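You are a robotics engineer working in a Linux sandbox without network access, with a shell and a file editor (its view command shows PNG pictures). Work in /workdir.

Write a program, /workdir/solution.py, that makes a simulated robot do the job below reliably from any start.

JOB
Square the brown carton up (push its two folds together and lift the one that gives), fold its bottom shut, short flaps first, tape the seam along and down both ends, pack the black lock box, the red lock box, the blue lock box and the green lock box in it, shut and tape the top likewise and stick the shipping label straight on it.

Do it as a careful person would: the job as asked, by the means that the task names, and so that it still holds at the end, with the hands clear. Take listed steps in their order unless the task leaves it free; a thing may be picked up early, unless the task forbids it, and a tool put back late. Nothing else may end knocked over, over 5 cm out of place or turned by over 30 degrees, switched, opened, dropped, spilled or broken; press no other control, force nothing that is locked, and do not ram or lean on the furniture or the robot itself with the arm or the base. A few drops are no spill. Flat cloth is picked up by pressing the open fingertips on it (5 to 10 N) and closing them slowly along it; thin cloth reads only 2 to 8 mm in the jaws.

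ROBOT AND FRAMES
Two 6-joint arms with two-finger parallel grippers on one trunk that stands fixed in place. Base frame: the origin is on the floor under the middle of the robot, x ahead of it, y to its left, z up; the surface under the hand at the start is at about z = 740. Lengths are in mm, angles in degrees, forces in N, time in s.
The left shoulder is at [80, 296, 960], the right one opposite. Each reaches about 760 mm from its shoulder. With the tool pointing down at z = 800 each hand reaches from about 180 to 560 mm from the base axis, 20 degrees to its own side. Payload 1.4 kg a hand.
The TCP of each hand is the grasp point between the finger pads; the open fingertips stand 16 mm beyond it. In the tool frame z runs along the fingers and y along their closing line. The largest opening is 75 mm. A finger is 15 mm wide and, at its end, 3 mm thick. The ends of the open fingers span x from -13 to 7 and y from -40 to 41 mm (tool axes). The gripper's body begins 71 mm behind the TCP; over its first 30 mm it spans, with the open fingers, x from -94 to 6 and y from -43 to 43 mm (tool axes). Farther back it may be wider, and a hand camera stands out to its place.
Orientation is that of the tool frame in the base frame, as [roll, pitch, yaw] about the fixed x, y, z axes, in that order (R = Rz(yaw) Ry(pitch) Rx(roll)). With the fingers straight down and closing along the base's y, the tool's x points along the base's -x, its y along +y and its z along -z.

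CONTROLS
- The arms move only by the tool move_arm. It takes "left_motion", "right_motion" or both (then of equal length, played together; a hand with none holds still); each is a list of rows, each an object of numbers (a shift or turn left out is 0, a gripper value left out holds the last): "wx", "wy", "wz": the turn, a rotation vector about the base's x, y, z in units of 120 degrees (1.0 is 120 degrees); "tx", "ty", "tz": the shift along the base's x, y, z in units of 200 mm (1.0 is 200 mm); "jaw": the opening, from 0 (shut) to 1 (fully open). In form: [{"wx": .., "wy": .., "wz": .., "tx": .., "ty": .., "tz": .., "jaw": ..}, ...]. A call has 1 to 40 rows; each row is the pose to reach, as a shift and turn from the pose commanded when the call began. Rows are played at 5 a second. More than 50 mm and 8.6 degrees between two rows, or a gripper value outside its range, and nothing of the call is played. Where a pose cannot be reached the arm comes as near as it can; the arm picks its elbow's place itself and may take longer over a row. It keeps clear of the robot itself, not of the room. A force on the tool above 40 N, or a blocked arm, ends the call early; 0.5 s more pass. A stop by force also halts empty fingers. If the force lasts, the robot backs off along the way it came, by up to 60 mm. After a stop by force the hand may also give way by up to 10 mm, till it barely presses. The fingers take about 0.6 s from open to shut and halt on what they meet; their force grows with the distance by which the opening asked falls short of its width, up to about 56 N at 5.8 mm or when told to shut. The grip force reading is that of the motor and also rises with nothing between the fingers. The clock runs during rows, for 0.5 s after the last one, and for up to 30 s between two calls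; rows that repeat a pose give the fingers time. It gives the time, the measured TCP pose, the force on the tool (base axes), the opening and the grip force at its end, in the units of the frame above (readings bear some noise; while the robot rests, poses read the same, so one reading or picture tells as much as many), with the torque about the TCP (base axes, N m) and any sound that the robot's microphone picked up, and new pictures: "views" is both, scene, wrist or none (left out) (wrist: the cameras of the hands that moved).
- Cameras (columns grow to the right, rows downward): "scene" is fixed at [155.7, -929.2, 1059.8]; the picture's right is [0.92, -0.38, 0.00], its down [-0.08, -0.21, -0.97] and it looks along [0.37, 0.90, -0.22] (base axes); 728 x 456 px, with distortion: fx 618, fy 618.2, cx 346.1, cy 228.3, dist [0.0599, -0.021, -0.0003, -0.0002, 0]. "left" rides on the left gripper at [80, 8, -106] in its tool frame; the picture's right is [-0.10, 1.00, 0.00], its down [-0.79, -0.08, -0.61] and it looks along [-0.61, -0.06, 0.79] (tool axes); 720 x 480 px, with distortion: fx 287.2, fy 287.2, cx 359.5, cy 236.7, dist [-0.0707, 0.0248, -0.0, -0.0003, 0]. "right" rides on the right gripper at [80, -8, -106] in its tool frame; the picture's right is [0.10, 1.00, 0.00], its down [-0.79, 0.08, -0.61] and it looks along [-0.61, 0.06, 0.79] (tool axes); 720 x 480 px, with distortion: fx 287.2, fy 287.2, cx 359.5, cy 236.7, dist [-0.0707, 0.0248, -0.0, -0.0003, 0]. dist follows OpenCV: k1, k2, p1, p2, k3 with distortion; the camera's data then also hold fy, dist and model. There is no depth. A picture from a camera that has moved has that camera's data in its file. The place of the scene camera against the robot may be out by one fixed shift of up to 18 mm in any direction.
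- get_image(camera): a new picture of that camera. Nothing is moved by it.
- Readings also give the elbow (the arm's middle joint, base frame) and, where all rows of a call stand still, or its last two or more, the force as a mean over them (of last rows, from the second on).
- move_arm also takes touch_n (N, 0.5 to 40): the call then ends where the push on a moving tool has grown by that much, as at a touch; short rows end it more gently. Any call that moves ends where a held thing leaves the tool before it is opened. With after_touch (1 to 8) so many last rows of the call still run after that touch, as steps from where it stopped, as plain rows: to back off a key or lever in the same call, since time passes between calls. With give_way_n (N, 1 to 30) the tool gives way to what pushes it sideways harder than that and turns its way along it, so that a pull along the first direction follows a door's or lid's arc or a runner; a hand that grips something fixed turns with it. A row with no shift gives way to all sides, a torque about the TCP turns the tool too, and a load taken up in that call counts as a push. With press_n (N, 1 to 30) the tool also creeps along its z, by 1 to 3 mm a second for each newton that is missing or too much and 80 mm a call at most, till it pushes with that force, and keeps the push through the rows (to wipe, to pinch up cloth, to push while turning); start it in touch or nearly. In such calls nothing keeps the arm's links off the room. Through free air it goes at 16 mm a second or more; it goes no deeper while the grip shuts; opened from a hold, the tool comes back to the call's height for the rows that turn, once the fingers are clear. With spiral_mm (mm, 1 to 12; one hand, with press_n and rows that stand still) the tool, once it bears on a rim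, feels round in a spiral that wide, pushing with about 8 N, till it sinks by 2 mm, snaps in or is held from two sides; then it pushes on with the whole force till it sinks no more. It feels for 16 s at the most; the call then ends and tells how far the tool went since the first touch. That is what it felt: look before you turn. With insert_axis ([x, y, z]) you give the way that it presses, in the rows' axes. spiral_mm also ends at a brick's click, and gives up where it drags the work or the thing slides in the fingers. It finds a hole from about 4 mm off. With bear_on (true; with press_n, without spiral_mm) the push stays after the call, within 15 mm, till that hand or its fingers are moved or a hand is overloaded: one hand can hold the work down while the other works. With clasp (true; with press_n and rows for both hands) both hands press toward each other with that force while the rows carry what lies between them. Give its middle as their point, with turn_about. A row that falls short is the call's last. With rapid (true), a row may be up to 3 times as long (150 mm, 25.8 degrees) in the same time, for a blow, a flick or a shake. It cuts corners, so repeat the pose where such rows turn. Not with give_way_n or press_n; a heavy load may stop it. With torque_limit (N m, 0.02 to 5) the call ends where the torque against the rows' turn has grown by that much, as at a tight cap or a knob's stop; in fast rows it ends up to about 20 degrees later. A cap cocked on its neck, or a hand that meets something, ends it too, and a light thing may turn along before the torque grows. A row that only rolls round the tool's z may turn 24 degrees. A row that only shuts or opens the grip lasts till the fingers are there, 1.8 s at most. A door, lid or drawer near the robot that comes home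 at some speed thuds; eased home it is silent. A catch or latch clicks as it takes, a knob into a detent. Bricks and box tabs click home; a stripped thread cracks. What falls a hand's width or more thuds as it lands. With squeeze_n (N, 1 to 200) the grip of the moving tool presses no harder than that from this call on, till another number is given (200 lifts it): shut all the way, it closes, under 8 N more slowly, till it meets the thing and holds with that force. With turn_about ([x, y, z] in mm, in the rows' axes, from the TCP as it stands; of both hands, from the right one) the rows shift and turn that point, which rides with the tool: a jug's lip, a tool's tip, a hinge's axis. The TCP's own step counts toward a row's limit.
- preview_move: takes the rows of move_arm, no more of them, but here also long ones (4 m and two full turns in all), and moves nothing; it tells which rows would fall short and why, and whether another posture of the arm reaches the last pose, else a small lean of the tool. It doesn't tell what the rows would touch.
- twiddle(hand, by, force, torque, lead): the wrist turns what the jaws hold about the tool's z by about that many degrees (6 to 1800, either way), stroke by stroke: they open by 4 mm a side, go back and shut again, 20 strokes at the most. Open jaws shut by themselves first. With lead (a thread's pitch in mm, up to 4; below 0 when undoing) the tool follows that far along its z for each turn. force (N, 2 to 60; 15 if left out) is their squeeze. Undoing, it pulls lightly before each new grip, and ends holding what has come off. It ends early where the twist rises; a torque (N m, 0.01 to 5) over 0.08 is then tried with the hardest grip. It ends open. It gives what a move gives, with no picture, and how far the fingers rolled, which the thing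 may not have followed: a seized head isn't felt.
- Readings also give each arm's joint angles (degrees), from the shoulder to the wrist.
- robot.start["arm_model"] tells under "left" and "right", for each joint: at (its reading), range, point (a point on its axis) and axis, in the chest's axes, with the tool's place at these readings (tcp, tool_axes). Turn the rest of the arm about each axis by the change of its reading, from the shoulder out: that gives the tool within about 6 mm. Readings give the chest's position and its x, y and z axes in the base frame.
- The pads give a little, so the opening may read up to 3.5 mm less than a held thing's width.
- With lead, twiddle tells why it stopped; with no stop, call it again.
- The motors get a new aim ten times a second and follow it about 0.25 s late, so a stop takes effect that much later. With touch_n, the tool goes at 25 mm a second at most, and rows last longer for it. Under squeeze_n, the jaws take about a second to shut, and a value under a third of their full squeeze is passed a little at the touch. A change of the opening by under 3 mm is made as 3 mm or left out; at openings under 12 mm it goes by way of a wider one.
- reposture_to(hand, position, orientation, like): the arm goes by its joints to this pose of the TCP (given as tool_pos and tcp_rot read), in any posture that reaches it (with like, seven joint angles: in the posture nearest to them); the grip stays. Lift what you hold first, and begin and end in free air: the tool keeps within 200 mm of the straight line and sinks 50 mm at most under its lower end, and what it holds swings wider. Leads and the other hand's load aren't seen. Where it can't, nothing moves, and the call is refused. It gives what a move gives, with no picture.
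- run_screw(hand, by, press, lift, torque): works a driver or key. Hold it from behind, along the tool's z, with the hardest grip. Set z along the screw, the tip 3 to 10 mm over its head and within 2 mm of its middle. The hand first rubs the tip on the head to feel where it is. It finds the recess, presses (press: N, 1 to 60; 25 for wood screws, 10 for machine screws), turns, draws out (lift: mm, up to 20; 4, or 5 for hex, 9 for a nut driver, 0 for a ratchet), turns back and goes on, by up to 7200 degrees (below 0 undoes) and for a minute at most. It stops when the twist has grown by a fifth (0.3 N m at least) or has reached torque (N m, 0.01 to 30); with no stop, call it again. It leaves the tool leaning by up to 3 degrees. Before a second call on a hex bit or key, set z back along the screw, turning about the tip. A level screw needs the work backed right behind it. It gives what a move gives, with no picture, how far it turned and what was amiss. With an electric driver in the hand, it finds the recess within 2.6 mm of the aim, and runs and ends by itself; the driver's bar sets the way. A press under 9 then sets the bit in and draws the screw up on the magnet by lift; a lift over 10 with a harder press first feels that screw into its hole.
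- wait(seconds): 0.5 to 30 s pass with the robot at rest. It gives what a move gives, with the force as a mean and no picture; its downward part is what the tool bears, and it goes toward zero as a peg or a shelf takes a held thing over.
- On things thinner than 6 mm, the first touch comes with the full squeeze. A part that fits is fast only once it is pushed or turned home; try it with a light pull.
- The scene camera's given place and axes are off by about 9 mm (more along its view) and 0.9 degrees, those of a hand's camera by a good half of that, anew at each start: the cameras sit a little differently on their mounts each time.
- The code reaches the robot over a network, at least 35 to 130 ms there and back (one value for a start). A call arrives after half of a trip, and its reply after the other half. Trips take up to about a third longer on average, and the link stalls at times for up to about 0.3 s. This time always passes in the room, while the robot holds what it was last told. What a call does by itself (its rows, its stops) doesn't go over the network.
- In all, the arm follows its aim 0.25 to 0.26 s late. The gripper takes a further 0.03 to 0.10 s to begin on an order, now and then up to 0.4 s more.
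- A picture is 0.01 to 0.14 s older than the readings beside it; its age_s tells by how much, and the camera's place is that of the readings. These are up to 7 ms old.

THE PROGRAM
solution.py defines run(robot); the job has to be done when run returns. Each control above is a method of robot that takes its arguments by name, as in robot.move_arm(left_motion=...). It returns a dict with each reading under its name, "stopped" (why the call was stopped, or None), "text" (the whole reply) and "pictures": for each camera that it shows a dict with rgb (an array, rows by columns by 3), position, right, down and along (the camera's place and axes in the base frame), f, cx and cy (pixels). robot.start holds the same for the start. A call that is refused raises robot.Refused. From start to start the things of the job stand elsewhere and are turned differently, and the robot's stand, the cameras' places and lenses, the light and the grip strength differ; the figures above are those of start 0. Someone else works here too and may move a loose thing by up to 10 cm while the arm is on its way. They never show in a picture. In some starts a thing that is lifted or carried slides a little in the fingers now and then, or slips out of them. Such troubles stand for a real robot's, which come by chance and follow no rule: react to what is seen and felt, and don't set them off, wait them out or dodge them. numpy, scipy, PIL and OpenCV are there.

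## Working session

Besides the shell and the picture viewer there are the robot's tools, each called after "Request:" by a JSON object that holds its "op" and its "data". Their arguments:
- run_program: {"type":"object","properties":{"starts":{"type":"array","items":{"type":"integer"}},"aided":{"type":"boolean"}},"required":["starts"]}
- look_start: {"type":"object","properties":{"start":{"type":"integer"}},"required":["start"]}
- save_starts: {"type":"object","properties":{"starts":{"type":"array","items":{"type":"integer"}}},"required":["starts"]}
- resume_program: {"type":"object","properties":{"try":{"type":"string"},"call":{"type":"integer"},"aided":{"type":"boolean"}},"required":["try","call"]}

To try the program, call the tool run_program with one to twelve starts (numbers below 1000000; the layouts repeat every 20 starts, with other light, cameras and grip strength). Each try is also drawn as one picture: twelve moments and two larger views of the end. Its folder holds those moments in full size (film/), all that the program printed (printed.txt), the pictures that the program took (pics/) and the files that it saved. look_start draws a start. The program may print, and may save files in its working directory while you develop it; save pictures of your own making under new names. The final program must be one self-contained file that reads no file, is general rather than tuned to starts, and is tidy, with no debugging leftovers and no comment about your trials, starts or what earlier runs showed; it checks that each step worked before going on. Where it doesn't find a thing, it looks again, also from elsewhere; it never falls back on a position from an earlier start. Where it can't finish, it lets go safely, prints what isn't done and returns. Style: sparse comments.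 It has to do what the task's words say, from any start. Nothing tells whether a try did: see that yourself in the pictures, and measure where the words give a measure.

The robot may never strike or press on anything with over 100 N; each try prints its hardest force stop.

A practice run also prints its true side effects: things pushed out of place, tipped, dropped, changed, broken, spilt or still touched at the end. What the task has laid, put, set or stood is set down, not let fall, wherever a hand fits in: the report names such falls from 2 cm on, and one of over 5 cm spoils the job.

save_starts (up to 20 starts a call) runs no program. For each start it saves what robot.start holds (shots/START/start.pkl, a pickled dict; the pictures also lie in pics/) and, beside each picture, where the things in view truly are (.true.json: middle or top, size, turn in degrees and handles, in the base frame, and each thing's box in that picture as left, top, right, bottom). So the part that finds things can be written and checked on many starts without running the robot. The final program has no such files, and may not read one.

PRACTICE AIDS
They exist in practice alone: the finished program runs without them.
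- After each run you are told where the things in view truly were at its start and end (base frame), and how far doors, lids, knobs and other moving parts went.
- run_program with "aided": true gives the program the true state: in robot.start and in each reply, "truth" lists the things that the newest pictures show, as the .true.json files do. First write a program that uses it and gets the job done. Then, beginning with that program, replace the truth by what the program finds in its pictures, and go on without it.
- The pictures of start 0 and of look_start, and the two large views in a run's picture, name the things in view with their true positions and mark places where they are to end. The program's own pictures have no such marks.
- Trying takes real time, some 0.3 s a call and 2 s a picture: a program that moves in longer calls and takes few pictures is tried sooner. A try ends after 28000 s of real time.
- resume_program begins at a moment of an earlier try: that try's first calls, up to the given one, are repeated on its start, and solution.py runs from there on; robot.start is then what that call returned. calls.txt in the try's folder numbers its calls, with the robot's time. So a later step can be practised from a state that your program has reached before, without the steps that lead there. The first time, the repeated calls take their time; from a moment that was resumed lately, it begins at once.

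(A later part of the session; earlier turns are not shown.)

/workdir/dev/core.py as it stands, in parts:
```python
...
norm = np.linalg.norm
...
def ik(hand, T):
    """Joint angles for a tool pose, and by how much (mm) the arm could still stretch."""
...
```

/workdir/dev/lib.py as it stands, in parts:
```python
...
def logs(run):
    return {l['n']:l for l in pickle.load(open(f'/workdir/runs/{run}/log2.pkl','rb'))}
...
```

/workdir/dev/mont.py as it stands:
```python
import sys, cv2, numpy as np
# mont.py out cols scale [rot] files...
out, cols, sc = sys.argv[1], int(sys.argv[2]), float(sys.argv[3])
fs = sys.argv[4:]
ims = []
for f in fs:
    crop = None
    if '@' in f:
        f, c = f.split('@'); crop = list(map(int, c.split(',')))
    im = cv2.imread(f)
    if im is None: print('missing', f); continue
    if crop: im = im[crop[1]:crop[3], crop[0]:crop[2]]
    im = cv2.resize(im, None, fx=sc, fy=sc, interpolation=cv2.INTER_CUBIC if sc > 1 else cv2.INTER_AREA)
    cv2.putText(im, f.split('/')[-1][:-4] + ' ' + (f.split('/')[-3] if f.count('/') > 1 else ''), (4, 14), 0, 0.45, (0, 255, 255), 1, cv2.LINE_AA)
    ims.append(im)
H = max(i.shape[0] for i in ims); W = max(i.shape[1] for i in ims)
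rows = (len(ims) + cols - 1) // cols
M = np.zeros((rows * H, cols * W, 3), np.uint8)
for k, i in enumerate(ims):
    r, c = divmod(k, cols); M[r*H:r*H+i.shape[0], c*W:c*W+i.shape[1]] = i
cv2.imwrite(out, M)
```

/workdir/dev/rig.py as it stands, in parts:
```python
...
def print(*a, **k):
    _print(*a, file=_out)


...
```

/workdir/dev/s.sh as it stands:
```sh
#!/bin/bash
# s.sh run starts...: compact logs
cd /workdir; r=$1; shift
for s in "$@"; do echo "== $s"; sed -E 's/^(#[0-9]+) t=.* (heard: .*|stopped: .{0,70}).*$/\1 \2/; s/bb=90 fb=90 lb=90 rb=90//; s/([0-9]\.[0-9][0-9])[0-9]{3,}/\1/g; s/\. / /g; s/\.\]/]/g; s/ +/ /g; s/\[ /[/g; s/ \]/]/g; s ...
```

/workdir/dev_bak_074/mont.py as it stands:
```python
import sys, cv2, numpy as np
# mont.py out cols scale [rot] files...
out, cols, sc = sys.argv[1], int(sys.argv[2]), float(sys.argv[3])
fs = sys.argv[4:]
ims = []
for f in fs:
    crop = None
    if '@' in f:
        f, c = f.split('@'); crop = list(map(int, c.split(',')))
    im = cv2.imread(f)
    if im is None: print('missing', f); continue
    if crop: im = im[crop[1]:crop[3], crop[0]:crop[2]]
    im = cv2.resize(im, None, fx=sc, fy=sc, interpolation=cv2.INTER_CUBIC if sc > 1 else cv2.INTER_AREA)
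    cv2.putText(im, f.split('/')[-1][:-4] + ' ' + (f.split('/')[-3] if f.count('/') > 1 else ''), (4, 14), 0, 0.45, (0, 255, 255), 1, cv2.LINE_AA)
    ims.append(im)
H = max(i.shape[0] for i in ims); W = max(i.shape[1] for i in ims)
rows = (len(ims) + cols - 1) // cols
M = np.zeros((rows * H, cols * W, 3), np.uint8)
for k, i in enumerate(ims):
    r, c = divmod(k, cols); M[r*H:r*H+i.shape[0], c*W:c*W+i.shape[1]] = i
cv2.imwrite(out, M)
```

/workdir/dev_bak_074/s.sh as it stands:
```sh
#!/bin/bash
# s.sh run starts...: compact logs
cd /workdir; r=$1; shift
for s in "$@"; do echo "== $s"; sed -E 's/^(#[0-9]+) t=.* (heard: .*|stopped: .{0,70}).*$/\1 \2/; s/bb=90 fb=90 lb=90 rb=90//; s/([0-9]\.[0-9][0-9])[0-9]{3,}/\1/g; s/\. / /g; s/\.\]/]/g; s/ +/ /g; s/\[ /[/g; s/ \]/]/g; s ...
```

View /workdir/runs/077_start206/film.png

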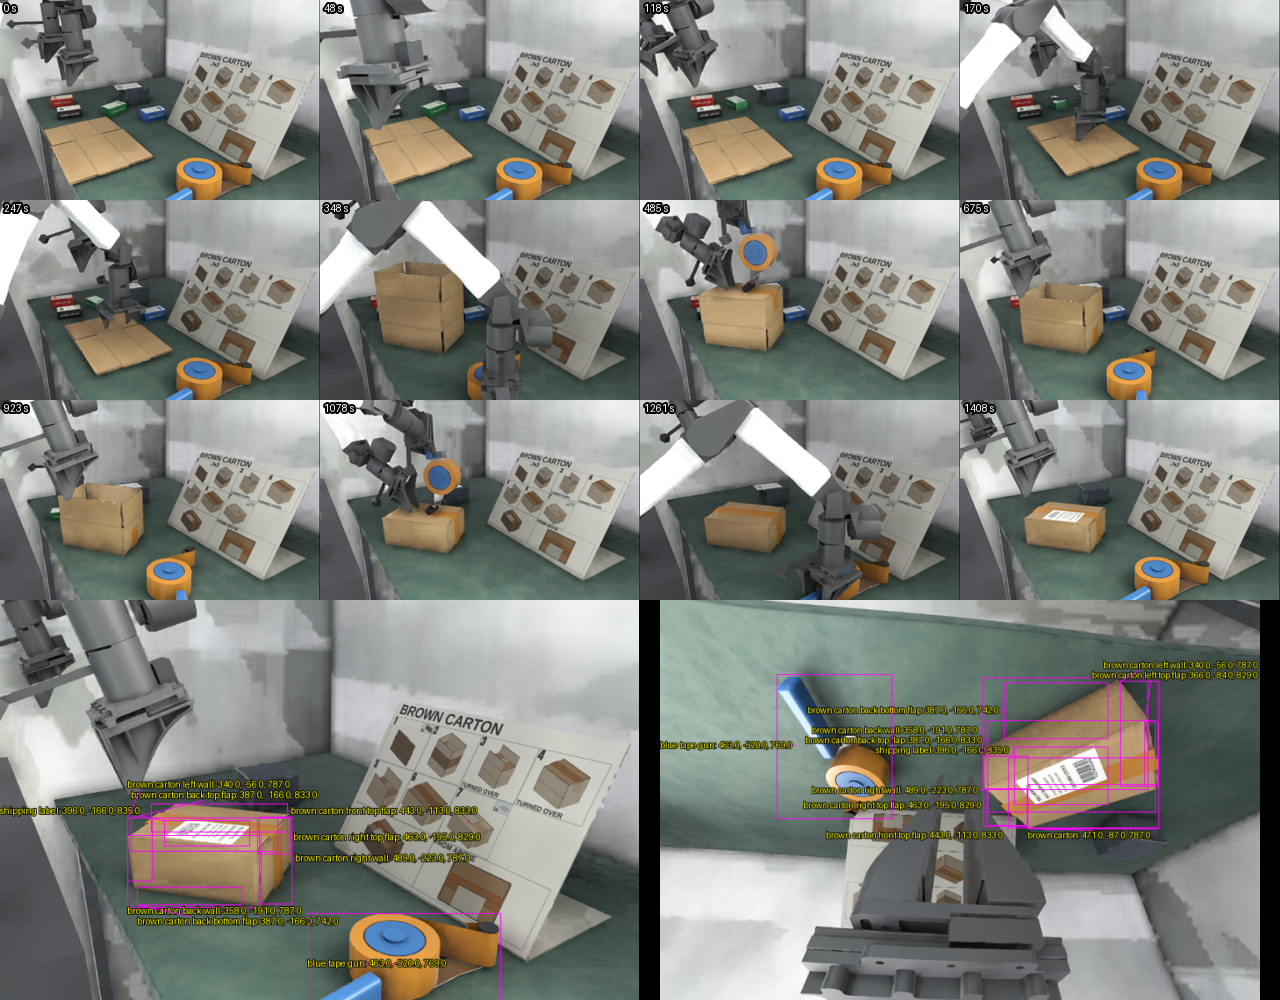

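```bash
cd /workdir; G="." T=400 W=190 dev/s.sh 077 100 | sed -n '/STEP 4/,/sealed/p' | grep -v "^#" | sed -n '22,95p'
```

```text
 65 118 [-0.9 1.3 -1.7] [-0.2 0.3 -4.9] K [421.5 -130.7 861.2] yaw 37.2 lb=122 rb=124 rw=90
 found 68 carton [427.5 -132 860.5] 38.5 shear -1.1 [-2 67 -2 73] [(0.92, 2835)] err [2.3 -1.2 -0.7 0.6]
 K [420.4 -130.8 861.2] yaw 37.1 lb=69 rb=70 rw=90
long [(38.82, 0), (31.56, 180)]
 stays [-2.8 1.8 -0.2] 0.89 1809
 found 69 carton [427.5 -132 860.5] 38.5 shear -1.1 [-2 67 -2 73] [(0.89, 1809)] err [2.3 -1.2 -0.7 0.6]
 K [420.4 -130.8 861.2] yaw 37.1 lb=69 rb=70 rw=90
 71 foot [-0.2 -0.1 -3.6] 2.7 K [421.2 -131.8 861.3] yaw 36.4 lb=101 rb=99
 74 turned K [421.8 -132.9 861.2] yaw 36.9 bb=50 lb=85 rb=88 rw=88
last 34.83 [55 -90 40] [20 0 240 0] 0
 78 15 lag 0 r 59 7.0 [427.3 -132 38.7] [-2.6 -6.2 -3.6] [5.5 4.7 -2.2] K [425 -131.8 862.1] yaw 38.8 bb=52 fb=15 lb=86 rb=88 rw=88
 79 30 lag 4 r 58 7.1 [429.9 -129 39.4] [-1.5 -6.9 -3.8] [4.6 4.4 -3.8] K [428.5 -128.4 861.2] yaw 40.0 bb=52 fb=25 lb=86 rb=88 rw=89
 80 44 lag -3 r 58 7.8 [429.8 -128.7 39.4] [-1.5 -6.3 -3.8] [3.8 3.7 -3.9] K [429.1 -128.5 861.2] yaw 40.2 bb=52 fb=47 lb=87 rb=88 rw=89
 81 58 lag -1 r 58 7.3 [429.7 -128.9 39.2] [-0.5 -4.8 -3.9] [3.1 3.3 -5.9] K [429.1 -128.5 861.2] yaw 40.2 bb=52 fb=60 lb=88 rb=88 rw=89
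 82 74 lag -1 r 56 7.1 [429.4 -128.6 39.1] [0.9 -3.6 -3.9] [1.5 2.2 -6.9] K [429.1 -128.5 861.2] yaw 40.2 bb=52 fb=77 lb=89 rb=89 rw=89
 83 90 lag 3 r 54 6.9 [430.2 -128.3 39.2] [1.4 -1.5 -3.6] [0.7 2 -10] K [429.1 -128.5 861.2] yaw 40.2 bb=52 fb=90 lb=90 rb=90 rw=89
 85 draw -1.6 1.5 K [429.1 -128.4 861.2] yaw 40.2 bb=52 fb=90 lb=90 rb=90 rw=89
 86 draw -1.6 1.9 K [429.4 -128.3 861.2] yaw 40.3 bb=52 fb=90 lb=90 rb=90 rw=89
 89 let go K [430.5 -128.5 861.2] yaw 39.8 bb=28 fb=90 lb=90 rb=90 rw=89
 92 [-2.2 -1.3 -2.9] K [430.5 -128.5 861.2] yaw 39.8 bb=46 fb=90 lb=90 rb=90 rw=89
 93 [-2.5 -1.9 -5.4] K [430.3 -128.4 861.2] yaw 39.9 bb=60 fb=90 lb=90 rb=90 rw=89
 94 [-2.1 -0.3 -5.5] K [430.3 -128.4 861.2] yaw 39.9 bb=81 fb=90 lb=90 rb=90 rw=89
 96 held [0.9 -1 -16.3] K [430.4 -128.5 861.2] yaw 39.9 rw=89
 found 97 carton [434.1 -129.2 860.5] 42.4 shear -1.7 [90 90 90 90] [(0.97, 1717)] err [-0.8 -0.7 -0.8 1.9]
 K [430.2 -128.5 861.3] yaw 39.7 
 stays [1.4 -3.7 -0.2] 0.95 681
 found 98 gun [460.2 -433.7 59.4] [(0.95, 681)] err [-2.8 2.9 -0.3] 
 in hand gun [-3.8 -0.4 -0.7] [0.3 4.7 0] 1.0 368
 gun 101 21.8 ('err', array([-1.1, 0.2, -0.5]), 0.4, 1) F [-0.5 -0.4 0.4]
 in hand gun [0.9 0.4 -1.8] [-0.2 0.3 -0.7] 0.98 407
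 gun 102 21.8 ('err', array([1 , -4.4, -4]), 10.8, 90) F [0.3 -0.1 -0.4]
 103 -140 -62 0 F [-0.2 -0.4 -0.7] err [4.5 1.8 -3.3] bias [0 0 -4.5] trim [-2.7 -1.1 2] slid 0.1 K [430.2 -128.6 861.2] yaw 39.8 
 104 -134 -62 0 F [-0.3 -0.2 -0.3] err [2.3 1.4 -2.8] bias [0 0 -4.5] trim [-4 -1.9 3.7] slid -0.0 K [430.2 -128.6 861.2] yaw 39.8 
 105 -127 -62 0 F [1.3 -0.5 -0.4] err [-0.8 1.2 0] bias [-0.8 0 -4.5] trim [-4 -2.6 3.6] slid -0.1 K [429.9 -128.5 861.2] yaw 39.9 
 106 -125 -62 0 F [5.5 -0.3 0] err [0.4 0.1 -0.5] bias [-0.4 0 -4.5] trim [-4 -2.6 3.9] slid -4.7 K [430 -128.2 861.2] yaw 40.0 
 107 -125 -45 0 F [5.3 -0.2 0.7] err [0.5 4.5 -3.9] bias [0.1 0 -4.5] trim [-4 -5.3 6.3] slid -4.8 K [429.4 -128.6 861.2] yaw 39.9 
 108 -125 -28 0 F [5.5 -1.8 -1.1] err [-0.4 4.1 2] bias [-0.3 0 -4.5] trim [-4 -7.8 5.1] slid -4.8 K [429.4 -128.2 861.2] yaw 40.0 
 109 -125 -11 0 F [5.4 -1.8 -0.9] err [0.1 2.3 0.2] bias [-0.3 0 -4.5] trim [-4 -9.1 5] slid -4.7 K [429.5 -128.1 861.2] yaw 40.1 
 110 -126 -10 1 F [-0.1 -0.8 -1] err [-3.7 -4.2 -0.6] bias [-0.3 0 -4.5] trim [-1.8 -6.6 5.4] slid -3.3 K [429.5 -128.1 861.2] yaw 40.1 
 111 -124 20 2 F [-0.2 -0.1 0.1] err [1.4 -5.1 1.3] bias [-0.3 0 -4.5] trim [-2.7 -3.5 4.6] slid -3.3 K [429.5 -128.1 861.2] yaw 40.1 
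 112 -100 20 4 F [-0.3 -0.4 -0.3] err [2.6 -0.5 1.4] bias [-0.3 0 -4.5] trim [-4.3 -3.3 3.7] slid -3.3 K [429.5 -128.1 861.2] yaw 40.1 
 113 -98 13 5 F [-0.3 -0 -0.9] err [2.3 4.1 -5.1] bias [-0.3 0 -9.6] trim [-5.7 -5.7 3.7] slid -3.3 K [429.5 -128.1 861.2] yaw 40.1 
 114 -98 12 5 F [-0.1 -0.7 -6.7] err [-1.6 -0.9 1.8] bias [-0.3 0 -7.8] trim [-4.7 -5.2 3.7] slid -3.2 K [429.5 -128.1 861.2] yaw 40.1 
 115 -75 12 7 F [0.4 0.2 -5] err [-11.3 -3.8 0.1] bias [-0.3 0 -7.7] trim [2.1 -2.9 3.7] slid -3.2 K [429.5 -128.1 861.2] yaw 40.1 
 116 -50 12 8 F [0.4 0.1 -5.4] err [-4.6 -1.2 -0.1] bias [-0.3 0 -7.7] trim [4.9 -2.2 3.7] slid -3.1 K [429.5 -128.1 861.2] yaw 40.1 
 117 -35 12 9 F [0.5 0.5 -4.7] err [-2.9 -0.6 0.1] bias [-0.3 0 -7.7] trim [6.6 -1.9 3.7] slid -2.0 K [429.5 -128.1 861.2] yaw 40.1 
 118 -20 12 10 F [0.5 0.3 -5] err [1.1 0.5 -0.1] bias [-0.3 0 -7.7] trim [6 -2.2 3.7] slid -2.0 K [429.5 -128.1 861.2] yaw 40.1 
steady 20.63 10.0 92 265 50 300
 122 steady [0.1 0.3 -14.8] [92.6 -50.8 3.9] K [429.5 -128.1 861.2] yaw 40.1 
 123 10 12 17 F [0.3 0.2 -5.3] err [3.1 0.8 0.7] bias [-0.3 0 -7] trim [4.1 -2.7 3.7] slid -1.3 K [429.5 -128.1 861.2] yaw 40.1 
 124 40 12 24 F [0.4 0.4 -4.6] err [3.6 1.5 0.6] bias [-0.3 0 -6.4] trim [1.9 -3.5 3.7] slid -0.8 K [429.5 -128.1 861.2] yaw 40.1 
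 125 70 12 32 F [1.1 1 -3.7] err [-0 -1 0.5] bias [-0.3 0 -5.8] trim [2 -2.9 3.7] slid -0.8 K [429.5 -128.1 861.2] yaw 40.1 
 126 96 12 38 F [1.1 0.9 -4.4] err [0.3 -0.7 0.2] bias [-0.3 0 -5.6] trim [1.8 -2.5 3.7] slid -1.6 K [429.5 -128.1 861.2] yaw 40.1 
 127 108 17 42 F [-0.1 -0.3 0.2] err [1.8 -1.1 3.5] bias [-0.3 0 -5.6] trim [0.7 -1.9 1.6] slid -1.6 K [429.5 -128.1 861.2] yaw 40.1 
 128 135 14 44 F [0.3 0.3 0.1] err [-1.3 -0.6 1.7] bias [0 0 -5.6] trim [1.5 -1.5 0.6] slid -1.5 K [429.5 -128.1 861.2] yaw 40.1 
 129 136 -11 46 F [0.3 0.1 0.4] err [0.3 -1.2 2.4] bias [0 0 -5.6] trim [1.3 -0.8 -0.9] slid -1.6 K [429.4 -128.2 861.2] yaw 40.0 
 130 126 -11 47 F [-0.8 0.5 0.3] err [-3.1 0.1 -0.4] bias [-3.1 0 -5.6] trim [1.3 -0.9 -0.6] slid -1.1 K [429.5 -128.1 861.2] yaw 40.1 
 MOVED 131 flat [21 -4 1] 7 90
 131 125 -11 47 F [-4.8 1.5 -0.2] err [-4.7 -1.2 2.6] bias [-5.1 0 -5.6] trim [1.3 -0.2 -2.2] slid -1.9 K [444 -125.5 862.2] yaw 47.0 
 132 125 -28 47 F [-5.8 0.4 -0.9] err [-4.4 0.4 3.7] bias [-7.1 0 -5.6] trim [1.3 -0.4 -4.4] slid -2.1 K [448.5 -124.5 862.6] yaw 49.1 
 MOVED 133 flat [49 5 5] 17 90
 133 125 -45 47 F [-4 1.1 -0.3] err [-17 7.7 2.2] bias [-9.1 0 -5.6] trim [1.3 -5.1 -5.7] slid -1.3 K [478.3 -107.5 867.8] yaw 66.2 z [-0.06, 0.03, 1.0] 
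 MOVED 134 flat [75 91 34] 48 94
 134 125 -62 47 F [0.1 0.5 1.1] err [-76.3 27.7 8.9] bias [-9.1 0 -5.6] trim [1.3 -5.1 -5.7] slid 25.1 K [492.3 -15.3 896.8] yaw -245.1 z [-0.4, -0.1, 0.91] bb=90 bt=13 fb=90 lb=90 rb=90
 135 125 -62 41 F [0.8 0.4 0.5] err [-55.6 26.2 8.5] bias [-9.1 0 -5.6] trim [1.3 -5.1 -5.7] slid 24.7 K [491.7 -16.8 896.6] yaw -245.5 z [-0.4, -0.1, 0.91] bb=90 bt=13 fb=90 lb=90 rb=90
 136 135 -62 41 F [-0.4 -2.1 -1] err [-8.6 7.1 -5.7] bias [-9.1 0 -5.6] trim [6.4 -9.3 -2.3] slid 22.1 K [492.3 -19.5 895.5] yaw -245.5 z [-0.4, -0.13, 0.91] bb=90 bt=14 fb=90 lb=90 rb=90
 MOVED 138 flat [15 -30 -38] -17 90
 in hand gun [-0 0.2 -2.4] [-0 0.8 -0.7] 0.94 400
 gun 140 21.8 ('err', array([-1.4, 0.5, -0.4]), 0.0, 0) F [0.4 -0 -0.1]
 found 145 gun [456.8 -430.9 62.8] [(0.99, 1174)] err [-2.1 2.7 0] 
 found 146 carton [532.8 -42.3 860.5] -261.6 shear -0.0 [89 90 89 90] [(0.2, 734), (0.9, 3225), (0.39, 1364), (0.58, 2161), (0.44, 1553)] err [1.3 0.2 -0.8 0.5]
 K [527.9 -44 861.3] yaw -262.9 
sealed False True
STEP 4 folding and taping the bottom 154 378.3 66
```

```bash
cd /workdir; for r in 074_start100 074_start121 074_start163 074_start184 077_start121 077_start163 077_start184 077_start206; do echo == $r; sed -E 's/bb=90 fb=90 lb=90 rb=90//; s/([0-9]\.[0-9][0-9])[0-9]{3,}/\1/g; s/\. / /g; s/\.\]/]/g; s/ +/ /g; s/\[ /[/g; s/ \]/]/g' runs/$r/out.txt | grep -E "steady| 12[56] -(11|28|45|62) 47" | head -7 | sed -E 's/ bias.*slid/ slid/' | cut -c1-140; done
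```

```text
== 074_start100
steady 21.16 10.0 92 265 50 270
 120 steady [0.2 -0.3 -15.1] [93.7 -51.1 3.3] K [423.7 -124 861.1] yaw 40.9 
 128 126 -11 47 F [-2.6 0.1 0] err [10.9 -6.5 -3.5] slid -4.0 K [423.7 -124 861.1] yaw 40.9 
 129 125 -11 47 F [-6.3 0.6 -0.2] err [4.1 -1.1 3.5] slid -2.9 K [423.7 -124 861.1] yaw 40.9 
 130 125 -28 47 F [-6.2 0.8 -0.6] err [2.5 -0.1 4.2] slid -2.9 K [423.7 -124 861.1] yaw 40.9 
 131 125 -45 47 F [-6.5 0.4 -0.7] err [3 0.3 0.8] slid -2.9 K [423.7 -124 861.1] yaw 40.9 
 132 125 -62 47 F [-6.6 0.6 -0.9] err [3.2 0.1 -0] slid -2.9 K [423.7 -124 861.1] yaw 40.9 
== 074_start121
steady 19.72 10.0 92 255 50 180
 120 steady [0.1 0.3 -15.5] [89.7 -51.2 8.3] K [402.7 -85.5 861.1] yaw 41.3 
 128 126 -11 47 F [-3.2 -0.6 -0.5] err [12.5 -7.3 -5.2] slid -2.1 K [402.7 -85.5 861.1] yaw 41.3 
 129 125 -11 47 F [-5.8 1.5 1] err [2 -2.5 -2.5] slid 5.0 K [402.7 -85.6 861.1] yaw 41.4 
 130 125 -28 47 F [-6.1 0.4 -0.2] err [0.5 2.4 7.2] slid 5.2 K [402.7 -85.7 861.1] yaw 41.4 
 131 125 -45 47 F [-6.4 -0.1 -0.4] err [-0.1 2.5 3] slid 5.3 K [402.7 -85.7 861.1] yaw 41.4 
 132 125 -62 47 F [-6.9 -1.2 -0.6] err [-0.3 2.8 2.1] slid 5.3 K [402.7 -85.7 861.1] yaw 41.4 
== 074_start163
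steady 20.43 10.0 92 275 50 300
 116 steady [0.4 0.1 -15.1] [93.5 -49 4.1] K [420.7 -120.4 861.1] yaw 40.0 
 124 126 -11 47 F [-3.6 -0.8 -0.7] err [14 -7.8 -4.8] slid 1.4 K [420.7 -120.4 861.1] yaw 40.0 
 125 125 -11 47 F [-6.9 0.1 0.1] err [8.6 -2.6 1.4] slid 1.9 K [420.7 -120.4 861.1] yaw 40.0 
 126 125 -28 47 F [-6.2 1 0.5] err [7.1 -1.8 4] slid 1.9 K [420.7 -120.4 861.1] yaw 40.0 
 127 125 -45 47 F [-6.8 -0.1 -0.2] err [4.6 3 1.5] slid 1.3 K [426.7 -119.9 861.1] yaw 42.6 
 128 125 -62 47 F [-7.2 -0.8 -0.8] err [4.1 2 1.4] slid 1.2 K [426.7 -119.9 861.1] yaw 42.6 
== 074_start184
steady 20.77 11.0 92 275 40 300
 129 steady [0.6 -0.3 -14.9] [93.6 -49.9 2.9] K [403.8 -128.5 861.1] yaw 43.1 
 137 126 -11 47 F [-1.9 -0.9 -0.3] err [-2.2 2.1 0.2] slid -3.3 K [403.8 -128.5 861.1] yaw 43.1 
 138 125 -11 47 F [-7.4 -0.9 -1.5] err [3.2 -2.3 -0.8] slid -3.4 K [403.8 -128.5 861.1] yaw 43.1 
 139 125 -28 47 F [-6.3 0.7 -0.8] err [1.7 -3 2.6] slid -3.4 K [403.9 -128.4 861.1] yaw 43.1 
 140 125 -45 47 F [-6.1 0.2 -0.5] err [0.1 -0.2 2.7] slid -3.4 K [403.9 -128.4 861.1] yaw 43.1 
 141 125 -62 47 F [-6.2 0.1 -0.5] err [-0.1 0.5 0.4] slid -3.4 K [403.9 -128.4 861.1] yaw 43.1 
== 077_start121
steady 21.75 10.0 92 265 50 180
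 126 steady [-0.3 0.5 -15.6] [89.6 -51.1 7.5] K [445.9 -53 861.2] yaw 46.5 
 134 126 -11 47 F [-2.1 -1 -0.6] err [-1.8 0.8 2.5] slid -0.1 K [445.9 -53.2 861.2] yaw 46.5 
 135 125 -11 47 F [-6.8 -0.6 -0.5] err [-6.2 -2.3 -1.4] slid 9.2 K [445.9 -53.2 861.2] yaw 46.5 
 136 125 -28 47 F [-5.2 0.8 0.3] err [-3.9 -1.7 6.8] slid 9.7 K [445.9 -53.2 861.2] yaw 46.5 
 137 125 -45 47 F [-5.5 0.8 -0] err [-2.2 -1.3 0.8] slid 9.6 K [445.9 -53.2 861.2] yaw 46.5 
 138 125 -62 47 F [-1.6 0.8 0.2] err [-84.3 25 11.6] slid 50.4 K [497 -46.8 861.2] yaw 66.4 
== 077_start163
steady 22.36 10.0 92 275 50 300
 126 steady [-0 -0 -15.9] [91 -51.1 4.8] K [437.4 -125.3 861.2] yaw 42.2 
 134 126 -11 47 F [-2.4 -1.4 -0.8] err [0.7 1.2 -1.2] slid -3.1 K [437.6 -125.2 861.2] yaw 42.3 
 135 125 -11 47 F [-5.3 0 -0.7] err [-8.4 3.5 5.8] slid -6.1 K [463.1 -119 862.1] yaw 54.3 
 136 125 -28 47 F [-4.6 -0.8 -0.9] err [-24.6 12.4 7.1] slid -7.4 K [497.2 -96.8 865.6] yaw 73.6 z [-0.04, 0.01, 1.0] 
 137 125 -45 47 F [-3.8 -0.9 -0.4] err [-32.9 18.6 7.6] slid -7.4 K [502.8 -91 866.6] yaw 77.4 z [-0.05, 0.01, 1.0] 
 138 125 -62 47 F [-3.9 -1.7 -0.6] err [-38.8 23.5 8.8] slid -6.9 K [503.9 -88.9 867.2] yaw 78.6 z [-0.05, 0.01, 1.0] 
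== 077_start184
steady 21.37 11.0 92 265 40 300
 136 steady [0.5 0.2 -15] [92.3 -49.2 4.4] K [406.5 -119.2 861.2] yaw 43.9 
 144 126 -11 47 F [-1.1 0.3 -0] err [-7 2.9 -0.3] slid 2.5 K [407.2 -119 861.4] yaw 44.1 
 145 125 -11 47 F [-7.4 -1.4 -1.2] err [3 -2 -0.2] slid 1.5 K [409 -119 861.2] yaw 44.8 
 146 125 -28 47 F [-7 -1 -0.8] err [1.3 -1.7 3.9] slid 1.7 K [409 -119 861.2] yaw 44.8 
 147 125 -45 47 F [-6.2 0.4 -0.3] err [0.3 -1.5 0.2] slid 1.7 K [409 -119 861.2] yaw 44.8 
 148 125 -62 47 F [-6.2 0.2 -0.4] err [-0.5 -0.2 -0.1] slid 1.8 K [409 -119 861.4] yaw 44.8 
== 077_start206
steady 24.42 10.0 92 275 50 300
 203 steady [0.5 -0.5 -15.9] [91.9 -50.1 5.5] K [411.9 -125.8 861.2] yaw 42.9 
 211 126 -11 47 F [-2.2 -0.2 -0.8] err [3.8 -1.4 -1] slid -4.3 K [412.5 -126.1 861.2] yaw 43.1 
 212 125 -11 47 F [-5.3 1.9 0] err [1.2 -3.7 0.1] slid -3.7 K [412.5 -126.1 861.2] yaw 43.1 
 213 125 -28 47 F [-5.8 1 -0.6] err [0.4 -1.2 5.6] slid -3.7 K [412.5 -126.1 861.2] yaw 43.1 
 214 125 -45 47 F [-5.6 0.9 -0.4] err [-1.1 1.5 2.1] slid -4.1 K [414.5 -125.5 861.2] yaw 44.4 
 215 125 -62 47 F [-6.8 -0.5 -1.1] err [0.6 1.5 1.1] slid -4.2 K [414.5 -125.5 861.2] yaw 44.4 
```

```bash
cd /workdir; cat > /tmp/lim.py <<'EOF'
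import numpy as np
from scipy.optimize import minimize
C=np.array([[x,y] for x in(-111,111) for y in(-76,76)]+[[x,y] for x in(-111,111) for y in(-74,74)],float)
def normals(N,cop):
    act=np.ones(len(C),bool)
    for i in range(6):
        A=np.c_[np.ones(len(C)),C]
        if act.sum()<3: return None
        try: c=np.linalg.solve(A[act].T@A[act],N*np.r_[1,cop])
        except: return None
        n=A@c
        if (n[act]>=-1e-9).all(): return np.maximum(n,0)*act
        act&=n>n[act].min()+1e-6 if False else n>-1e-9
    return None
g=np.array([[x,y] for x in np.r_[np.arange(-400,401,18.5),111,-111,1e4,-1e4] for y in np.r_[np.arange(-380,381,19),1e4,-1e4]])
D=np.linalg.norm(g[:,None]-C,axis=-1)
def need(P,Nz,L,F,zr,tq=0):
    N=Nz+1.3; cop=(Nz*np.array(P)+166*np.array(L)+(166-zr)*np.array([-F,0]))/N
    if (np.abs(cop)>[111,76]).any(): return 9
    n=normals(N,cop)
    if n is None: return 9
    r=np.array(P)-g; t=r[:,0]*L[1]-r[:,1]*L[0]+(0-g[:,1])*F
    return ((np.abs(t)-tq)/(D@n+1e-6)).max()
for P,Nz,tq in (((92,-53),18,0),((92,-53),24,0),((75,-50),18,0),((75,-50),24,0),((80,-52),22,300)):
    out=[]
    for Lx in (0,1,2,3,4.5):
        for Ly in (0,1,2,3,4):
            w=max(need(P,Nz,(Lx+a,Ly+b),6.5,zr,tq) for a,b in((0,0),(2,0),(-2,0),(0,2),(0,-2),(1.4,-1.4)) for zr in(11,62))
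            out.append((round(w,2),Lx,Ly,round(need(P,Nz,(Lx,Ly),6.5,62,tq),2)))
    print(P,Nz,tq,sorted(out)[:3],[o for o in out if o[1:3]==(4.5,0)])
EOF
python3 /tmp/lim.py
```

```text
(92, -53) 18 0 [(np.float64(0.34), 4.5, 3, np.float64(0.25)), (np.float64(0.37), 3, 2, np.float64(0.27)), (np.float64(0.37), 3, 3, np.float64(0.29))] [(np.float64(0.83), 4.5, 0, np.float64(0.42))]
(92, -53) 24 0 [(np.float64(0.28), 4.5, 3, np.float64(0.2)), (np.float64(0.29), 3, 3, np.float64(0.23)), (np.float64(0.3), 2, 2, np.float64(0.24))] [(np.float64(0.54), 4.5, 0, np.float64(0.33))]
(75, -50) 18 0 [(np.float64(0.3), 4.5, 2, np.float64(0.21)), (np.float64(0.33), 3, 1, np.float64(0.24)), (np.float64(0.34), 3, 2, np.float64(0.25))] [(np.float64(0.48), 4.5, 0, np.float64(0.29))]
(75, -50) 24 0 [(np.float64(0.23), 4.5, 2, np.float64(0.16)), (np.float64(0.26), 3, 1, np.float64(0.19)), (np.float64(0.26), 3, 2, np.float64(0.2))] [(np.float64(0.34), 4.5, 0, np.float64(0.23))]
(80, -52) 22 300 [(np.float64(0.17), 4.5, 0, np.float64(0.09)), (np.float64(0.17), 4.5, 1, np.float64(0.1)), (np.float64(0.19), 4.5, 2, np.float64(0.12))] [(np.float64(0.17), 4.5, 0, np.float64(0.09))]
```

```bash
cd /workdir; G="." T=900 W=170 dev/s.sh 077 184 | sed -n '/STEP 6/,/TROUBLE/p' | grep -v "^#\|^ K" | tail -n 22; G="." T=900 W=170 dev/s.sh 077 184 | sed -n '/STEP 5/,/STEP 6/p' | grep -v "^#\|^ K\|stays" | head -30; python3 dev/mont.py v/m.png 2 0.8 runs/077_start184/c19[789]_*.png runs/077_start184/c20[01]_*.png; ls runs/077_start184/c19[789]_*.png runs/077_start184/c20[01]_*.png
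```

```text
unseen []
move red left 29.95 0 [285 115 -40]
 found 198 red [255.9 287.4 72.5] [(1.0, 260)] err [0.7 -1.5 -0.6] 
 close [0.2 0.3 -0.9] 1.0 260
 MOVED 199 red [36 49 1] 1 3
 MOVED 200 red [8 8 -1] 11 0
move red left 29.95 0 [285 115 -40]
 found 204 red [307 344.4 90.3] [(1.0, 190)] err [-0.1 -2.6 0.2] 
Trouble with packing the boxes: no way to move the red box
TROUBLE at 205
STEP 6 packing the boxes 212 545.0 87
Trouble with packing the boxes: no way to move the red box
TROUBLE at 212
STEP 6 packing the boxes 219 566.9 94
Trouble with packing the boxes: no way to move the red box
TROUBLE at 219
STEP 6 packing the boxes 226 587.8 101
Trouble with packing the boxes: no way to move the red box
TROUBLE at 226
STEP 6 packing the boxes 233 608.3 107
Trouble with packing the boxes: no way to move the red box
TROUBLE at 233
STEP 5 turning it over 160 395.3 64
lay 65.75 [(0, 58, 30), (-45, 58, 15)] [(24.0, 578), (21.75, 217)]
 found 161 carton [402.1 -110.8 860.5] 45.4 shear -0.2 [88 90 87 90] [(0.87, 1490)] err [-0.4 1 -0.8 0.2]
 163 [1.3 -2.9 3.9] [1.1 0.6 3.7] K [399.8 -111.1 862] yaw 46.2 rw=89
 MOVED 164 flat [48 37 83] 0 168
 164 [5.7 -0.8 8.8] [0.9 -1.8 2.7] K [407.4 -121 869.7] yaw 45.5 z [0.68, 0.71, 0.19] rw=89
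 MOVED 165 flat [46 21 -49] -5 180
 165 [7.2 -0.6 5.9] [0.8 -1.5 -1.5] K [440 -108.6 818.8] yaw 41.2 z [0.75, 0.66, -0.0] rw=89
 found 168 carton [439.8 -109.5 818.2] 41.1 shear 0.7 [-0 -0 -3 -2] [(0.96, 2410)] err [-1.4 0.6 -0.3 -0.3]
stand left (0.8, 0, -45, 90, -20)
 aside right 169 [240 -330 990]
 TIGHT left 170 26 -6.0
 found 171 carton [439.8 -109.5 818.2] 41.1 shear 0.7 [-0 -0 -3 -2] [(0.91, 1214)] err [-1.6 0.5 -0.3 -0.4]
 MOVED 174 flat [24 25 -102] -3 88
 MOVED 175 flat [5 -3 -7] 0 88
 3.0 K [409.5 -135.8 787.3] yaw 39.1 fb=90 lb=90 rb=90 rw=89
 found 179 carton [412.6 -139 787.5] 40.6 shear -0.5 [-2 -2 -1 -1] [(0.82, 2607)] err [1.9 -1.4 0.2 1.3]
STEP 6 packing the boxes 179 450.5 73
missing runs/077_start184/c20[01]_*.png
runs/077_start184/c198_left.png[ WARN:0@0.022] global loadsave.cpp:275 findDecoder imread_('runs/077_start184/c20[01]_*.png'): can't open/read file: check file path/integrity
ls: cannot access 'runs/077_start184/c20[01]_*.png': No such file or directory
```

```bash
cd /workdir; G="." T=2000 W=200 dev/s.sh 077 206 | sed -n '/STEP 7/,/sealed/p' | sed -n '/in hand gun/,$p' | sed -E 's/ bias.*slid/ slid/; s/ K \[/ [/' | awk '/^#/{h=$0; sub(/^#[0-9]+ heard: /,"",h); next} {print substr($0,1,110), h; h=""}' | cut -c1-150; G="draw|sealed|held|STEP [57]" T=40 W=130 dev/s.sh 077 100 121 163 184 206
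```

```text
 in hand gun [-5.3 0.4 -3.9] [-0.5 -0.2 0.4] 1.0 360 
 gun 424 21.8 ('err', array([4.1, 7.4, 2.6]), -0.2, 1) F [-3.1 -2.3 1.5] 
 in hand gun [-4.6 0.7 -4.3] [-0.6 -0.3 0.6] 1.0 367 
 gun 425 21.8 ('err', array([-1.8, -2.9, -9.2]), 9.0, 90) F [-0.4 -1.2 0.8] 
 426 -140 -62 0 F [-0.6 0 -0.4] err [4.4 -4.3 -3.2] slid -0.9 [411.3 -135.8 787.3] yaw 41.5 bb=90 bt=90 fb=90  
 427 -134 -62 0 F [-0.6 0.3 -0.1] err [1.1 -1.7 -1.6] slid -0.9 [411.3 -135.8 787.3] yaw 41.5 bb=90 bt=90 fb=9 
 428 -127 -62 0 F [0.6 0.3 -0.7] err [5.7 -1.1 -0.2] slid -1.6 [410.6 -135.9 787.3] yaw 41.4 bb=90 bt=90 fb=90 
 429 -125 -62 0 F [5.1 -0.1 -0.8] err [-1.4 -1.7 1.9] slid -4.7 [410.5 -136 787.1] yaw 41.3 bt=90 fb=90 ft=90  rip
 430 -125 -45 0 F [4.9 0.6 0.7] err [-0.8 1 -3] slid -4.3 [410.5 -136 787.1] yaw 41.3 bt=90 fb=90 ft=90 lb=90  snap, rip
 431 -125 -28 0 F [4.8 0.4 0.6] err [0.2 1.2 -1.7] slid -4.3 [410.5 -135.8 787.2] yaw 41.2 bt=90 fb=90 ft=90 l rip
 432 -125 -11 0 F [1.2 0.1 -1.6] err [65.2 6.8 11.5] slid -4.4 [410.5 -135.5 787.1] yaw 41.2 bt=90 fb=90 ft=90 rip
 433 -98 12 5 F [-1.1 0 -5.4] err [17.1 10.3 -9.3] slid -4.2 [410.5 -135.5 787.1] yaw 41.2 bt=90 fb=90 ft=90 l snap, rip, rip
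 434 -75 12 7 F [-0.5 -0.4 -5.8] err [-3.8 3.6 -7.3] slid -4.1 [410.5 -135.5 787.1] yaw 41.2 bt=90 fb=90 ft=90 
 435 -50 12 8 F [-0 0.1 -5] err [-9.5 -1.1 -5.6] slid -4.1 [410.5 -135.5 787.1] yaw 41.2 bt=90 fb=90 ft=90 lb= rip
 436 -35 12 9 F [0 0 -5.3] err [-5.4 -0.8 -4.2] slid -3.3 [410.5 -135.5 787.1] yaw 41.2 bt=90 fb=90 ft=90 lb=9 rip
 437 -20 12 10 F [0 0 -5.5] err [-2.2 -0.7 -4.2] slid -3.3 [410.5 -135.5 787.1] yaw 41.2 bt=90 fb=90 ft=90 lb= rip
steady 20.41 11.0 92 265 40 300 
 441 steady [0.2 0 -15.3] [92.3 -50.6 3.7] [410.5 -135.6 787.3] yaw 41.3 bb=90 bt=90 fb=90 ft=90 lb=90 lt=90 
 442 10 12 17 F [0.7 1.7 -2.1] err [-1.1 -0.8 -4] slid -3.0 [410.5 -135.6 787.3] yaw 41.3 bb=90 bt=90 fb=90 ft rip
 443 40 12 24 F [2.1 3.3 1.3] err [1.1 1.9 -3.9] slid -3.0 [410.5 -135.6 787.3] yaw 41.3 bb=90 bt=90 fb=90 ft= rip
 444 70 12 32 F [3.6 4.2 1.7] err [-2.2 -2.4 -3.3] slid -2.8 [410.5 -135.6 787.3] yaw 41.3 bb=90 bt=90 fb=90 f rip
 445 96 12 38 F [4.3 4.5 1.1] err [0 -3.2 -2.8] slid -2.9 [410.5 -135.6 787.3] yaw 41.3 bb=90 bt=90 fb=90 ft=9 rip
 446 108 17 42 F [4.7 4.8 5.4] err [-2 -5.6 4.5] slid -3.1 [410.5 -135.6 787.3] yaw 41.3 bb=90 bt=90 fb=90 ft= 
 447 135 14 44 F [4.4 5.1 4] err [-1.4 -3.4 3.6] slid -3.1 [410.5 -135.6 787.3] yaw 41.3 bb=90 bt=90 fb=90 ft= 
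 448 136 -11 46 F [4.4 5.3 3.4] err [0.4 -3.1 2.3] slid -3.1 [410.5 -135.6 787.3] yaw 41.3 bb=90 bt=90 fb=90 f 
 449 126 -11 47 F [2.7 5 2.1] err [-4 0.6 1.1] slid -2.3 [410.5 -135.6 787.3] yaw 41.3 bb=90 bt=90 fb=90 ft=90 
 450 125 -11 47 F [5.1 6.9 2.1] err [-51.8 24.1 22.5] slid -1.0 [412.2 -135.5 787.4] yaw 41.9 bb=90 bt=90 fb=9 rip, snap
 451 125 -28 47 F [4.3 4.3 0.1] err [-64.6 36.5 34.1] slid -1.0 [412.2 -135.5 787.4] yaw 41.9 bb=90 bt=90 fb=9 
 452 125 -45 47 F [4.1 4.4 -2.9] err [-76.3 41.7 50.6] slid -1.0 [412.2 -135.5 787.4] yaw 41.9 bb=90 bt=90 fb= 
 453 125 -62 47 F [3.9 4.3 -5.4] err [-87.4 49.2 66.4] slid -1.1 [412.2 -135.5 787.4] yaw 41.9 bb=90 bt=90 fb= 
 454 125 -62 41 F [4.6 3.9 -6.6] err [-95.5 46.3 64.2] slid -0.9 [412.2 -135.5 787.4] yaw 41.9 bb=90 bt=90 fb= 
 455 126 -62 36 F [4.8 3.6 -6.8] err [-99.6 39.1 63.9] slid -0.9 [412.2 -135.5 787.4] yaw 41.9 bb=90 bt=90 fb= 
 456 128 -62 31 F [5.4 3.5 -6.9] err [-104.1 29.7 63.3] slid -0.9 [412.2 -135.5 787.4] yaw 41.9 bb=90 bt=90 fb 
 457 135 -62 31 F [5.7 2.9 -8.7] err [-51.3 -18.9 67.1] slid -2.9 [412.2 -135.4 787.4] yaw 41.9 bb=90 bt=90 fb rip
 in hand gun [-5 0.7 -3.4] [-0.7 -0.7 0.7] 1.0 360 snap
 gun 460 21.8 ('err', array([3.4, 6.2, 1.9]), -1.0, 1) F [-2 -1.6 0.9] 
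 found 465 gun [430.6 -508.7 56.5] [(0.99, 1175)] err None  
 found 466 carton [414.5 -134.6 787.5] 41.9 shear 0.8 [89 90 89 90] [(0.89, 3115)] err [-0.7 1.1 0.3 -0.1] 
 [411.9 -136.1 787.2] yaw 41.6 bb=90 bt=90 ft=90 lb=90 lt=90 rt=90 rw=89 
sealed False True 
== 100
 85 draw -1.6 1.5 K [429.1 -128.4 861.2] yaw 40.2 bb=52 fb=90 lb=90 rb=90 rw=89
 86 draw -1.6 1.9 K [429.4 -128.3 861.2] yaw 40.3 bb=52 fb=90 lb=90 rb=90 rw=89
 96 held [0.9 -1 -16.3] K [430.4 -128.5 861.2] yaw 39.9 rw=89
sealed False True
== 121
 86 draw -1.7 0.4 K [446.6 -48 861] yaw 47.5 bb=53 fb=90 ft=-7 lb=90 rb=90 rw=89
 87 draw -1.7 0.4 K [446.6 -48 861] yaw 47.5 bb=53 fb=90 ft=-7 lb=90 rb=90 rw=89
 88 draw -1.7 0.7 K [446.6 -48 861] yaw 47.5 bb=53 fb=90 ft=-7 lb=90 rb=90 rw=89
 89 draw -1.7 1.6 K [446.6 -48 861] yaw 47.5 bb=53 fb=90 ft=-7 lb=90 rb=90 rw=89
 90 draw -1.7 3.1 K [446.6 -48 861] yaw 47.5 bb=53 fb=90 ft=-7 lb=90 rb=90 rw=89
 100 held [0.9 -1.3 -16.8] K [448 -50.4 861.2] yaw 46.5 rw=88
sealed True True
STEP 5 turning it over 151 370.2 58
STEP 5 turning it over 158 388.0 63
STEP 5 turning it over 165 405.9 68
STEP 5 turning it over 172 424.2 73
STEP 5 turning it over 179 443.1 78
== 163
 85 draw -4.8 0.7 K [437.8 -124.5 861.2] yaw 42.5 bb=52 fb=90 lb=90 rb=90 rw=89
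 86 draw -4.8 2.0 K [437.8 -124.5 861.2] yaw 42.5 bb=52 fb=90 lb=90 rb=90 rw=89
 87 draw -4.8 2.4 K [437.8 -124.5 861.2] yaw 42.5 bb=52 fb=90 lb=90 rb=90 rw=89
 88 draw -4.8 2.5 K [437.8 -124.5 861.2] yaw 42.5 bb=52 fb=90 lb=90 rb=90 rw=89
 89 draw -4.8 2.7 K [437.8 -124.5 861.2] yaw 42.5 bb=52 fb=90 lb=90 rb=90 rw=89
 90 draw -4.8 2.9 K [437.8 -124.5 861.2] yaw 42.5 bb=52 fb=90 lb=90 rb=90 rw=89
 100 held [1.3 -1.3 -16.9] K [437.6 -125.8 861.2] yaw 42.2 rw=89
sealed False True
== 184
 95 draw -2.6 0.4 K [407.8 -116.5 861.2] yaw 43.8 bb=52 fb=90 lb=90 rb=90 rw=89
 96 draw -2.6 1.3 K [407.8 -116.5 861.2] yaw 43.8 bb=52 fb=90 lb=90 rb=90 rw=89
 97 draw -2.6 2.2 K [407.8 -116.5 861.2] yaw 43.8 bb=52 fb=90 lb=90 rb=90 rw=89
 98 draw -2.6 2.3 K [407.8 -116.5 861.2] yaw 43.8 bb=52 fb=90 lb=90 rb=90 rw=89
 99 draw -2.6 2.5 K [408.1 -116.4 861.2] yaw 43.9 bb=52 fb=90 lb=90 rb=90 rw=89
 100 draw -2.6 2.8 K [407.8 -116.5 861.2] yaw 43.8 bb=52 fb=90 lb=90 rb=90 rw=89
 110 held [0.9 -1.4 -16.9] K [406.9 -119 861.2] yaw 44.0 rw=89
sealed True True
STEP 5 turning it over 160 395.3 64
draw 0.19 [4, 8, 10, 90]
 drawn [-22.8 68.3 -18.9] [-0.3 -0.9 1.2] K [402.3 -139.9 787.4] yaw 41.5 
== 206
 162 draw -4.8 1.3 K [411.9 -125 861.2] yaw 43.3 bb=52 fb=90 lb=90 rb=90 rw=89
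 163 draw -4.8 1.8 K [411.9 -125 861.2] yaw 43.3 bb=52 fb=90 lb=90 rb=90 rw=89
 164 draw -4.8 2.1 K [411.9 -125 861.2] yaw 43.3 bb=52 fb=90 lb=90 rb=90 rw=89
 165 draw -4.8 2.1 K [411.9 -125 861.2] yaw 43.3 bb=52 fb=90 lb=90 rb=90 rw=89
 166 draw -4.8 2.3 K [411.9 -125 861.2] yaw 43.3 bb=52 fb=90 lb=90 rb=90 rw=89
 167 draw -4.8 2.4 K [411.9 -125 861.2] yaw 43.3 bb=52 fb=90 lb=90 rb=90 rw=89
 177 held [0.7 -0.6 -16.5] K [412.4 -126.5 861.2] yaw 42.9 rw=89
sealed True True
STEP 5 turning it over 227 545.5 84
draw 0.15 [4, 8, 10, 90]
 drawn [-16.6 67.3 -18.3] [-0.3 -0.9 1.3] K [405.1 -136 787.4] yaw 39.8 
#268 stopped: stopped in row 5 (left hand): the held thing left the tool; the comman
Trouble with packing the boxes: stopped in row 5 (left hand): the held thing left the tool; the commanded pose is now the measured
draw 1.25 [8, 20, 0, -90]
 drawn [-17.7 -57.5 -16.6] [-0.9 -0.5 -0.4] K [401.9 -140.9 787.4] yaw 37.8 rw=89
#345 stopped: stopped in row 6 (left hand): the held thing left the tool; the comman
Trouble with packing the boxes: stopped in row 6 (left hand): the held thing left the tool; the commanded pose is now the measured
STEP 7 folding and taping the top 378 960.4 141
 419 held [-0.4 0.7 -15.5] K [411.1 -136 787.3] yaw 41.3 bb=90 bt=90 fb=90 ft=90 lb=90 lt=90 rt=90
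sealed False True
sealed False True
```

```bash
cd /workdir; cat dev/lib.py | head -40; cat > /tmp/t1.py <<'EOF'
import sys; sys.path.insert(0,'/workdir/dev')
from lib import *
L={l['n']:l for l in logs('077_start206')}
for n in (425,432,437,442,443,444,445,446,447,448,449,450):
    l=L[n]; a=l['arms']['right']; r=l['reply']
    print(n,'q',np.round(ik('right',a['read'])[0]),'aim-read',np.round(ik('right',a['aim'])[0]-ik('right',a['read'])[0],1),'F',r['right_contact_force'],[k+str(v)[:80] for k,v in r.items() if v and ('reach' in k or 'note' in k or 'short' in k)])
EOF
python3 /tmp/t1.py
```

```text
import pickle, json, glob, sys, os
exec(open('/workdir/dev/core.py').read()); exec(open('/workdir/dev/vision.py').read()); exec(open('/workdir/dev/sight.py').read())
np.set_printoptions(precision=1, suppress=True, linewidth=200)
def arms_of(par):
    A={h:ArmModel(h) for h in HANDS}
    for h in HANDS: A[h].par=par[h]
    return A
def load_views(f, arms=None):
    out=[]
    for d in pickle.load(open(f,'rb')):
        v=View.__new__(View); v.__dict__.update(d)
        if arms and v.hand: v.T=arms[v.hand].camera(v.read,v.told)
        out.append(v)
    return out
def truth0(s):
    T={}
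    for c in ['scene','left','right']:
        for t in json.load(open(f'/workdir/shots/{s%20}/pics/000_{c}.true.json'))['things']: T[t['name']]=t
    return T
def mosaic(views,z,step=1.,lo=(50,-700),hi=(950,560)):
    G=level_grid(z,step,lo,hi); S=[v.sample(G) for v in views]
    I=np.array([np.where(m[...,None],a,np.nan) for a,m in S],np.float32)
    import warnings; warnings.simplefilter('ignore')
    return np.nan_to_num(np.nanmedian(I,0)).astype(np.uint8), G
exec(open('/workdir/dev/space.py').read()); exec(open('/workdir/dev/motion.py').read())
def shots(run):
    out={}
    for (n,h),d in pickle.load(open(f'/workdir/runs/{run}/shots.pkl','rb')).items():
        f=f'/workdir/runs/{run}/c{n:03d}_{h}.png'
        if not os.path.exists(f): continue
        v=View.__new__(View); v.__dict__.update(d)
        v.rgb=np.ascontiguousarray(cv2.imread(f)[...,::-1]); v.free=np.full(v.rgb.shape[:2],255,np.uint8)
        v.hide(v.read,finger_hulls(d['width']),7); v.free[355:]=0
        out[n,h[0]]=v
    return out
def logs(run):
    return {l['n']:l for l in pickle.load(open(f'/workdir/runs/{run}/log2.pkl','rb'))}
def plane(v,T,xr,yr,step=.25,tick=10,label=''):
    x,y=np.meshgrid(np.arange(xr[0],xr[1],step),np.arange(yr[1],yr[0],-step))
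    im=v.sample(apply(T,np.dstack([x,y,0*x])))[0][...,::-1].copy()Traceback (most recent call last):
  File "/tmp/t1.py", line 3, in <module>
    L={l['n']:l for l in logs('077_start206')}
       ~^^^^^
TypeError: 'int' object is not subscriptable
```

```bash
cd /workdir; sed -i "s/^L=.*/L=logs('077_start206')/" /tmp/t1.py; python3 /tmp/t1.py; sed -n '/^def job/,/^def [a-z]*(/p' dev/lib.py | head -20; ls runs/077_start206/film
```

```text
425 q [ -9.  22. 101.   7.  44. -29.] aim-read [-0.3 -3.6  0.7 -3.7 -1.8 -2. ] F [5.8, -1.0, -3.2] []
432 q [ -6.  13. 101.  20.  41. -21.] aim-read [ 0.1 -2.4  1.1  0.  -3.5  0.5] F [2.7, -1.4, -2.3] []
437 q [ 15.  -7. 122.   8.  71. -22.] aim-read [ 0.8 -2.3  1.9  0.1  0.6 -0.6] F [4.4, -1.6, 1.9] []
442 q [ 28. -13. 127.   5.  85. -23.] aim-read [ 1.1 -2.2  1.9  0.4  1.  -0.4] F [4.0, 1.0, 1.9] []
443 q [ 43. -14. 131.   3. 100. -23.] aim-read [ 1.4 -0.9  1.3 -0.   1.3  0.2] F [1.2, -1.1, 1.0] []
444 q [ 57. -11. 131.  -1. 116. -24.] aim-read [ 1.3 -0.2  0.2  0.2  0.4  1. ] F [-0.8, -3.1, 0.4] []
445 q [ 67.  -5. 129.  -3. 128. -24.] aim-read [ 1.5 -0.1 -0.2 -0.3  0.2  1.4] F [0.4, -1.1, -0.1] []
446 q [ 72.  -2. 127.  -4. 135. -27.] aim-read [ 1.5 -0.8 -1.2 -2.   3.7 -2.1] F [-0.9, -4.6, -4.3] []
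447 q [ 78.   2. 124.  -4. 140. -26.] aim-read [ 1.4 -0.5 -1.4 -0.1  3.9 -0.8] F [0.0, -4.3, -4.8] []
448 q [ 79.   7. 127. -11. 143. -27.] aim-read [ 1.4 -0.7 -0.1 -0.4  3.7 -1.5] F [-0.3, 0.3, -1.3] []
449 q [ 79.   7. 130. -14. 144. -29.] aim-read [ 0.4 -1.9 -0.   1.3  4.5 -2.2] F [-2.1, 8.5, -3.3] []
450 q [ 77.   6. 131. -12. 148. -36.] aim-read [ 0.8 -1.  -0.1  2.9  4.7 -1.5] F [0.4, 3.6, -3.5] []
def job():
    b=Packer(NoRobot)
    for a in b.arms.values(): a.par[:]=0; a.par[12:18]=ArmModel.MEAN[12:18]
    return b
def true_carton(l,end='bottom'):
    s=open('/workdir/dev/rig.py').read(); ns=dict(globals())
    exec('class D:\n'+s[s.index('    def truth(self)'):s.index('    def state(self')],ns)
    d=ns['D'](); d.reply=l['reply']; return d.carton_true(end)
def draw(im,v,pts,col=(0,255,255),closed=True):
00_0s.png
01_48s.png
02_118s.png
03_170s.png
04_247s.png
05_348s.png
06_485s.png
07_675s.png
08_923s.png
09_1078s.png
10_1261s.png
11_1408s.png
```

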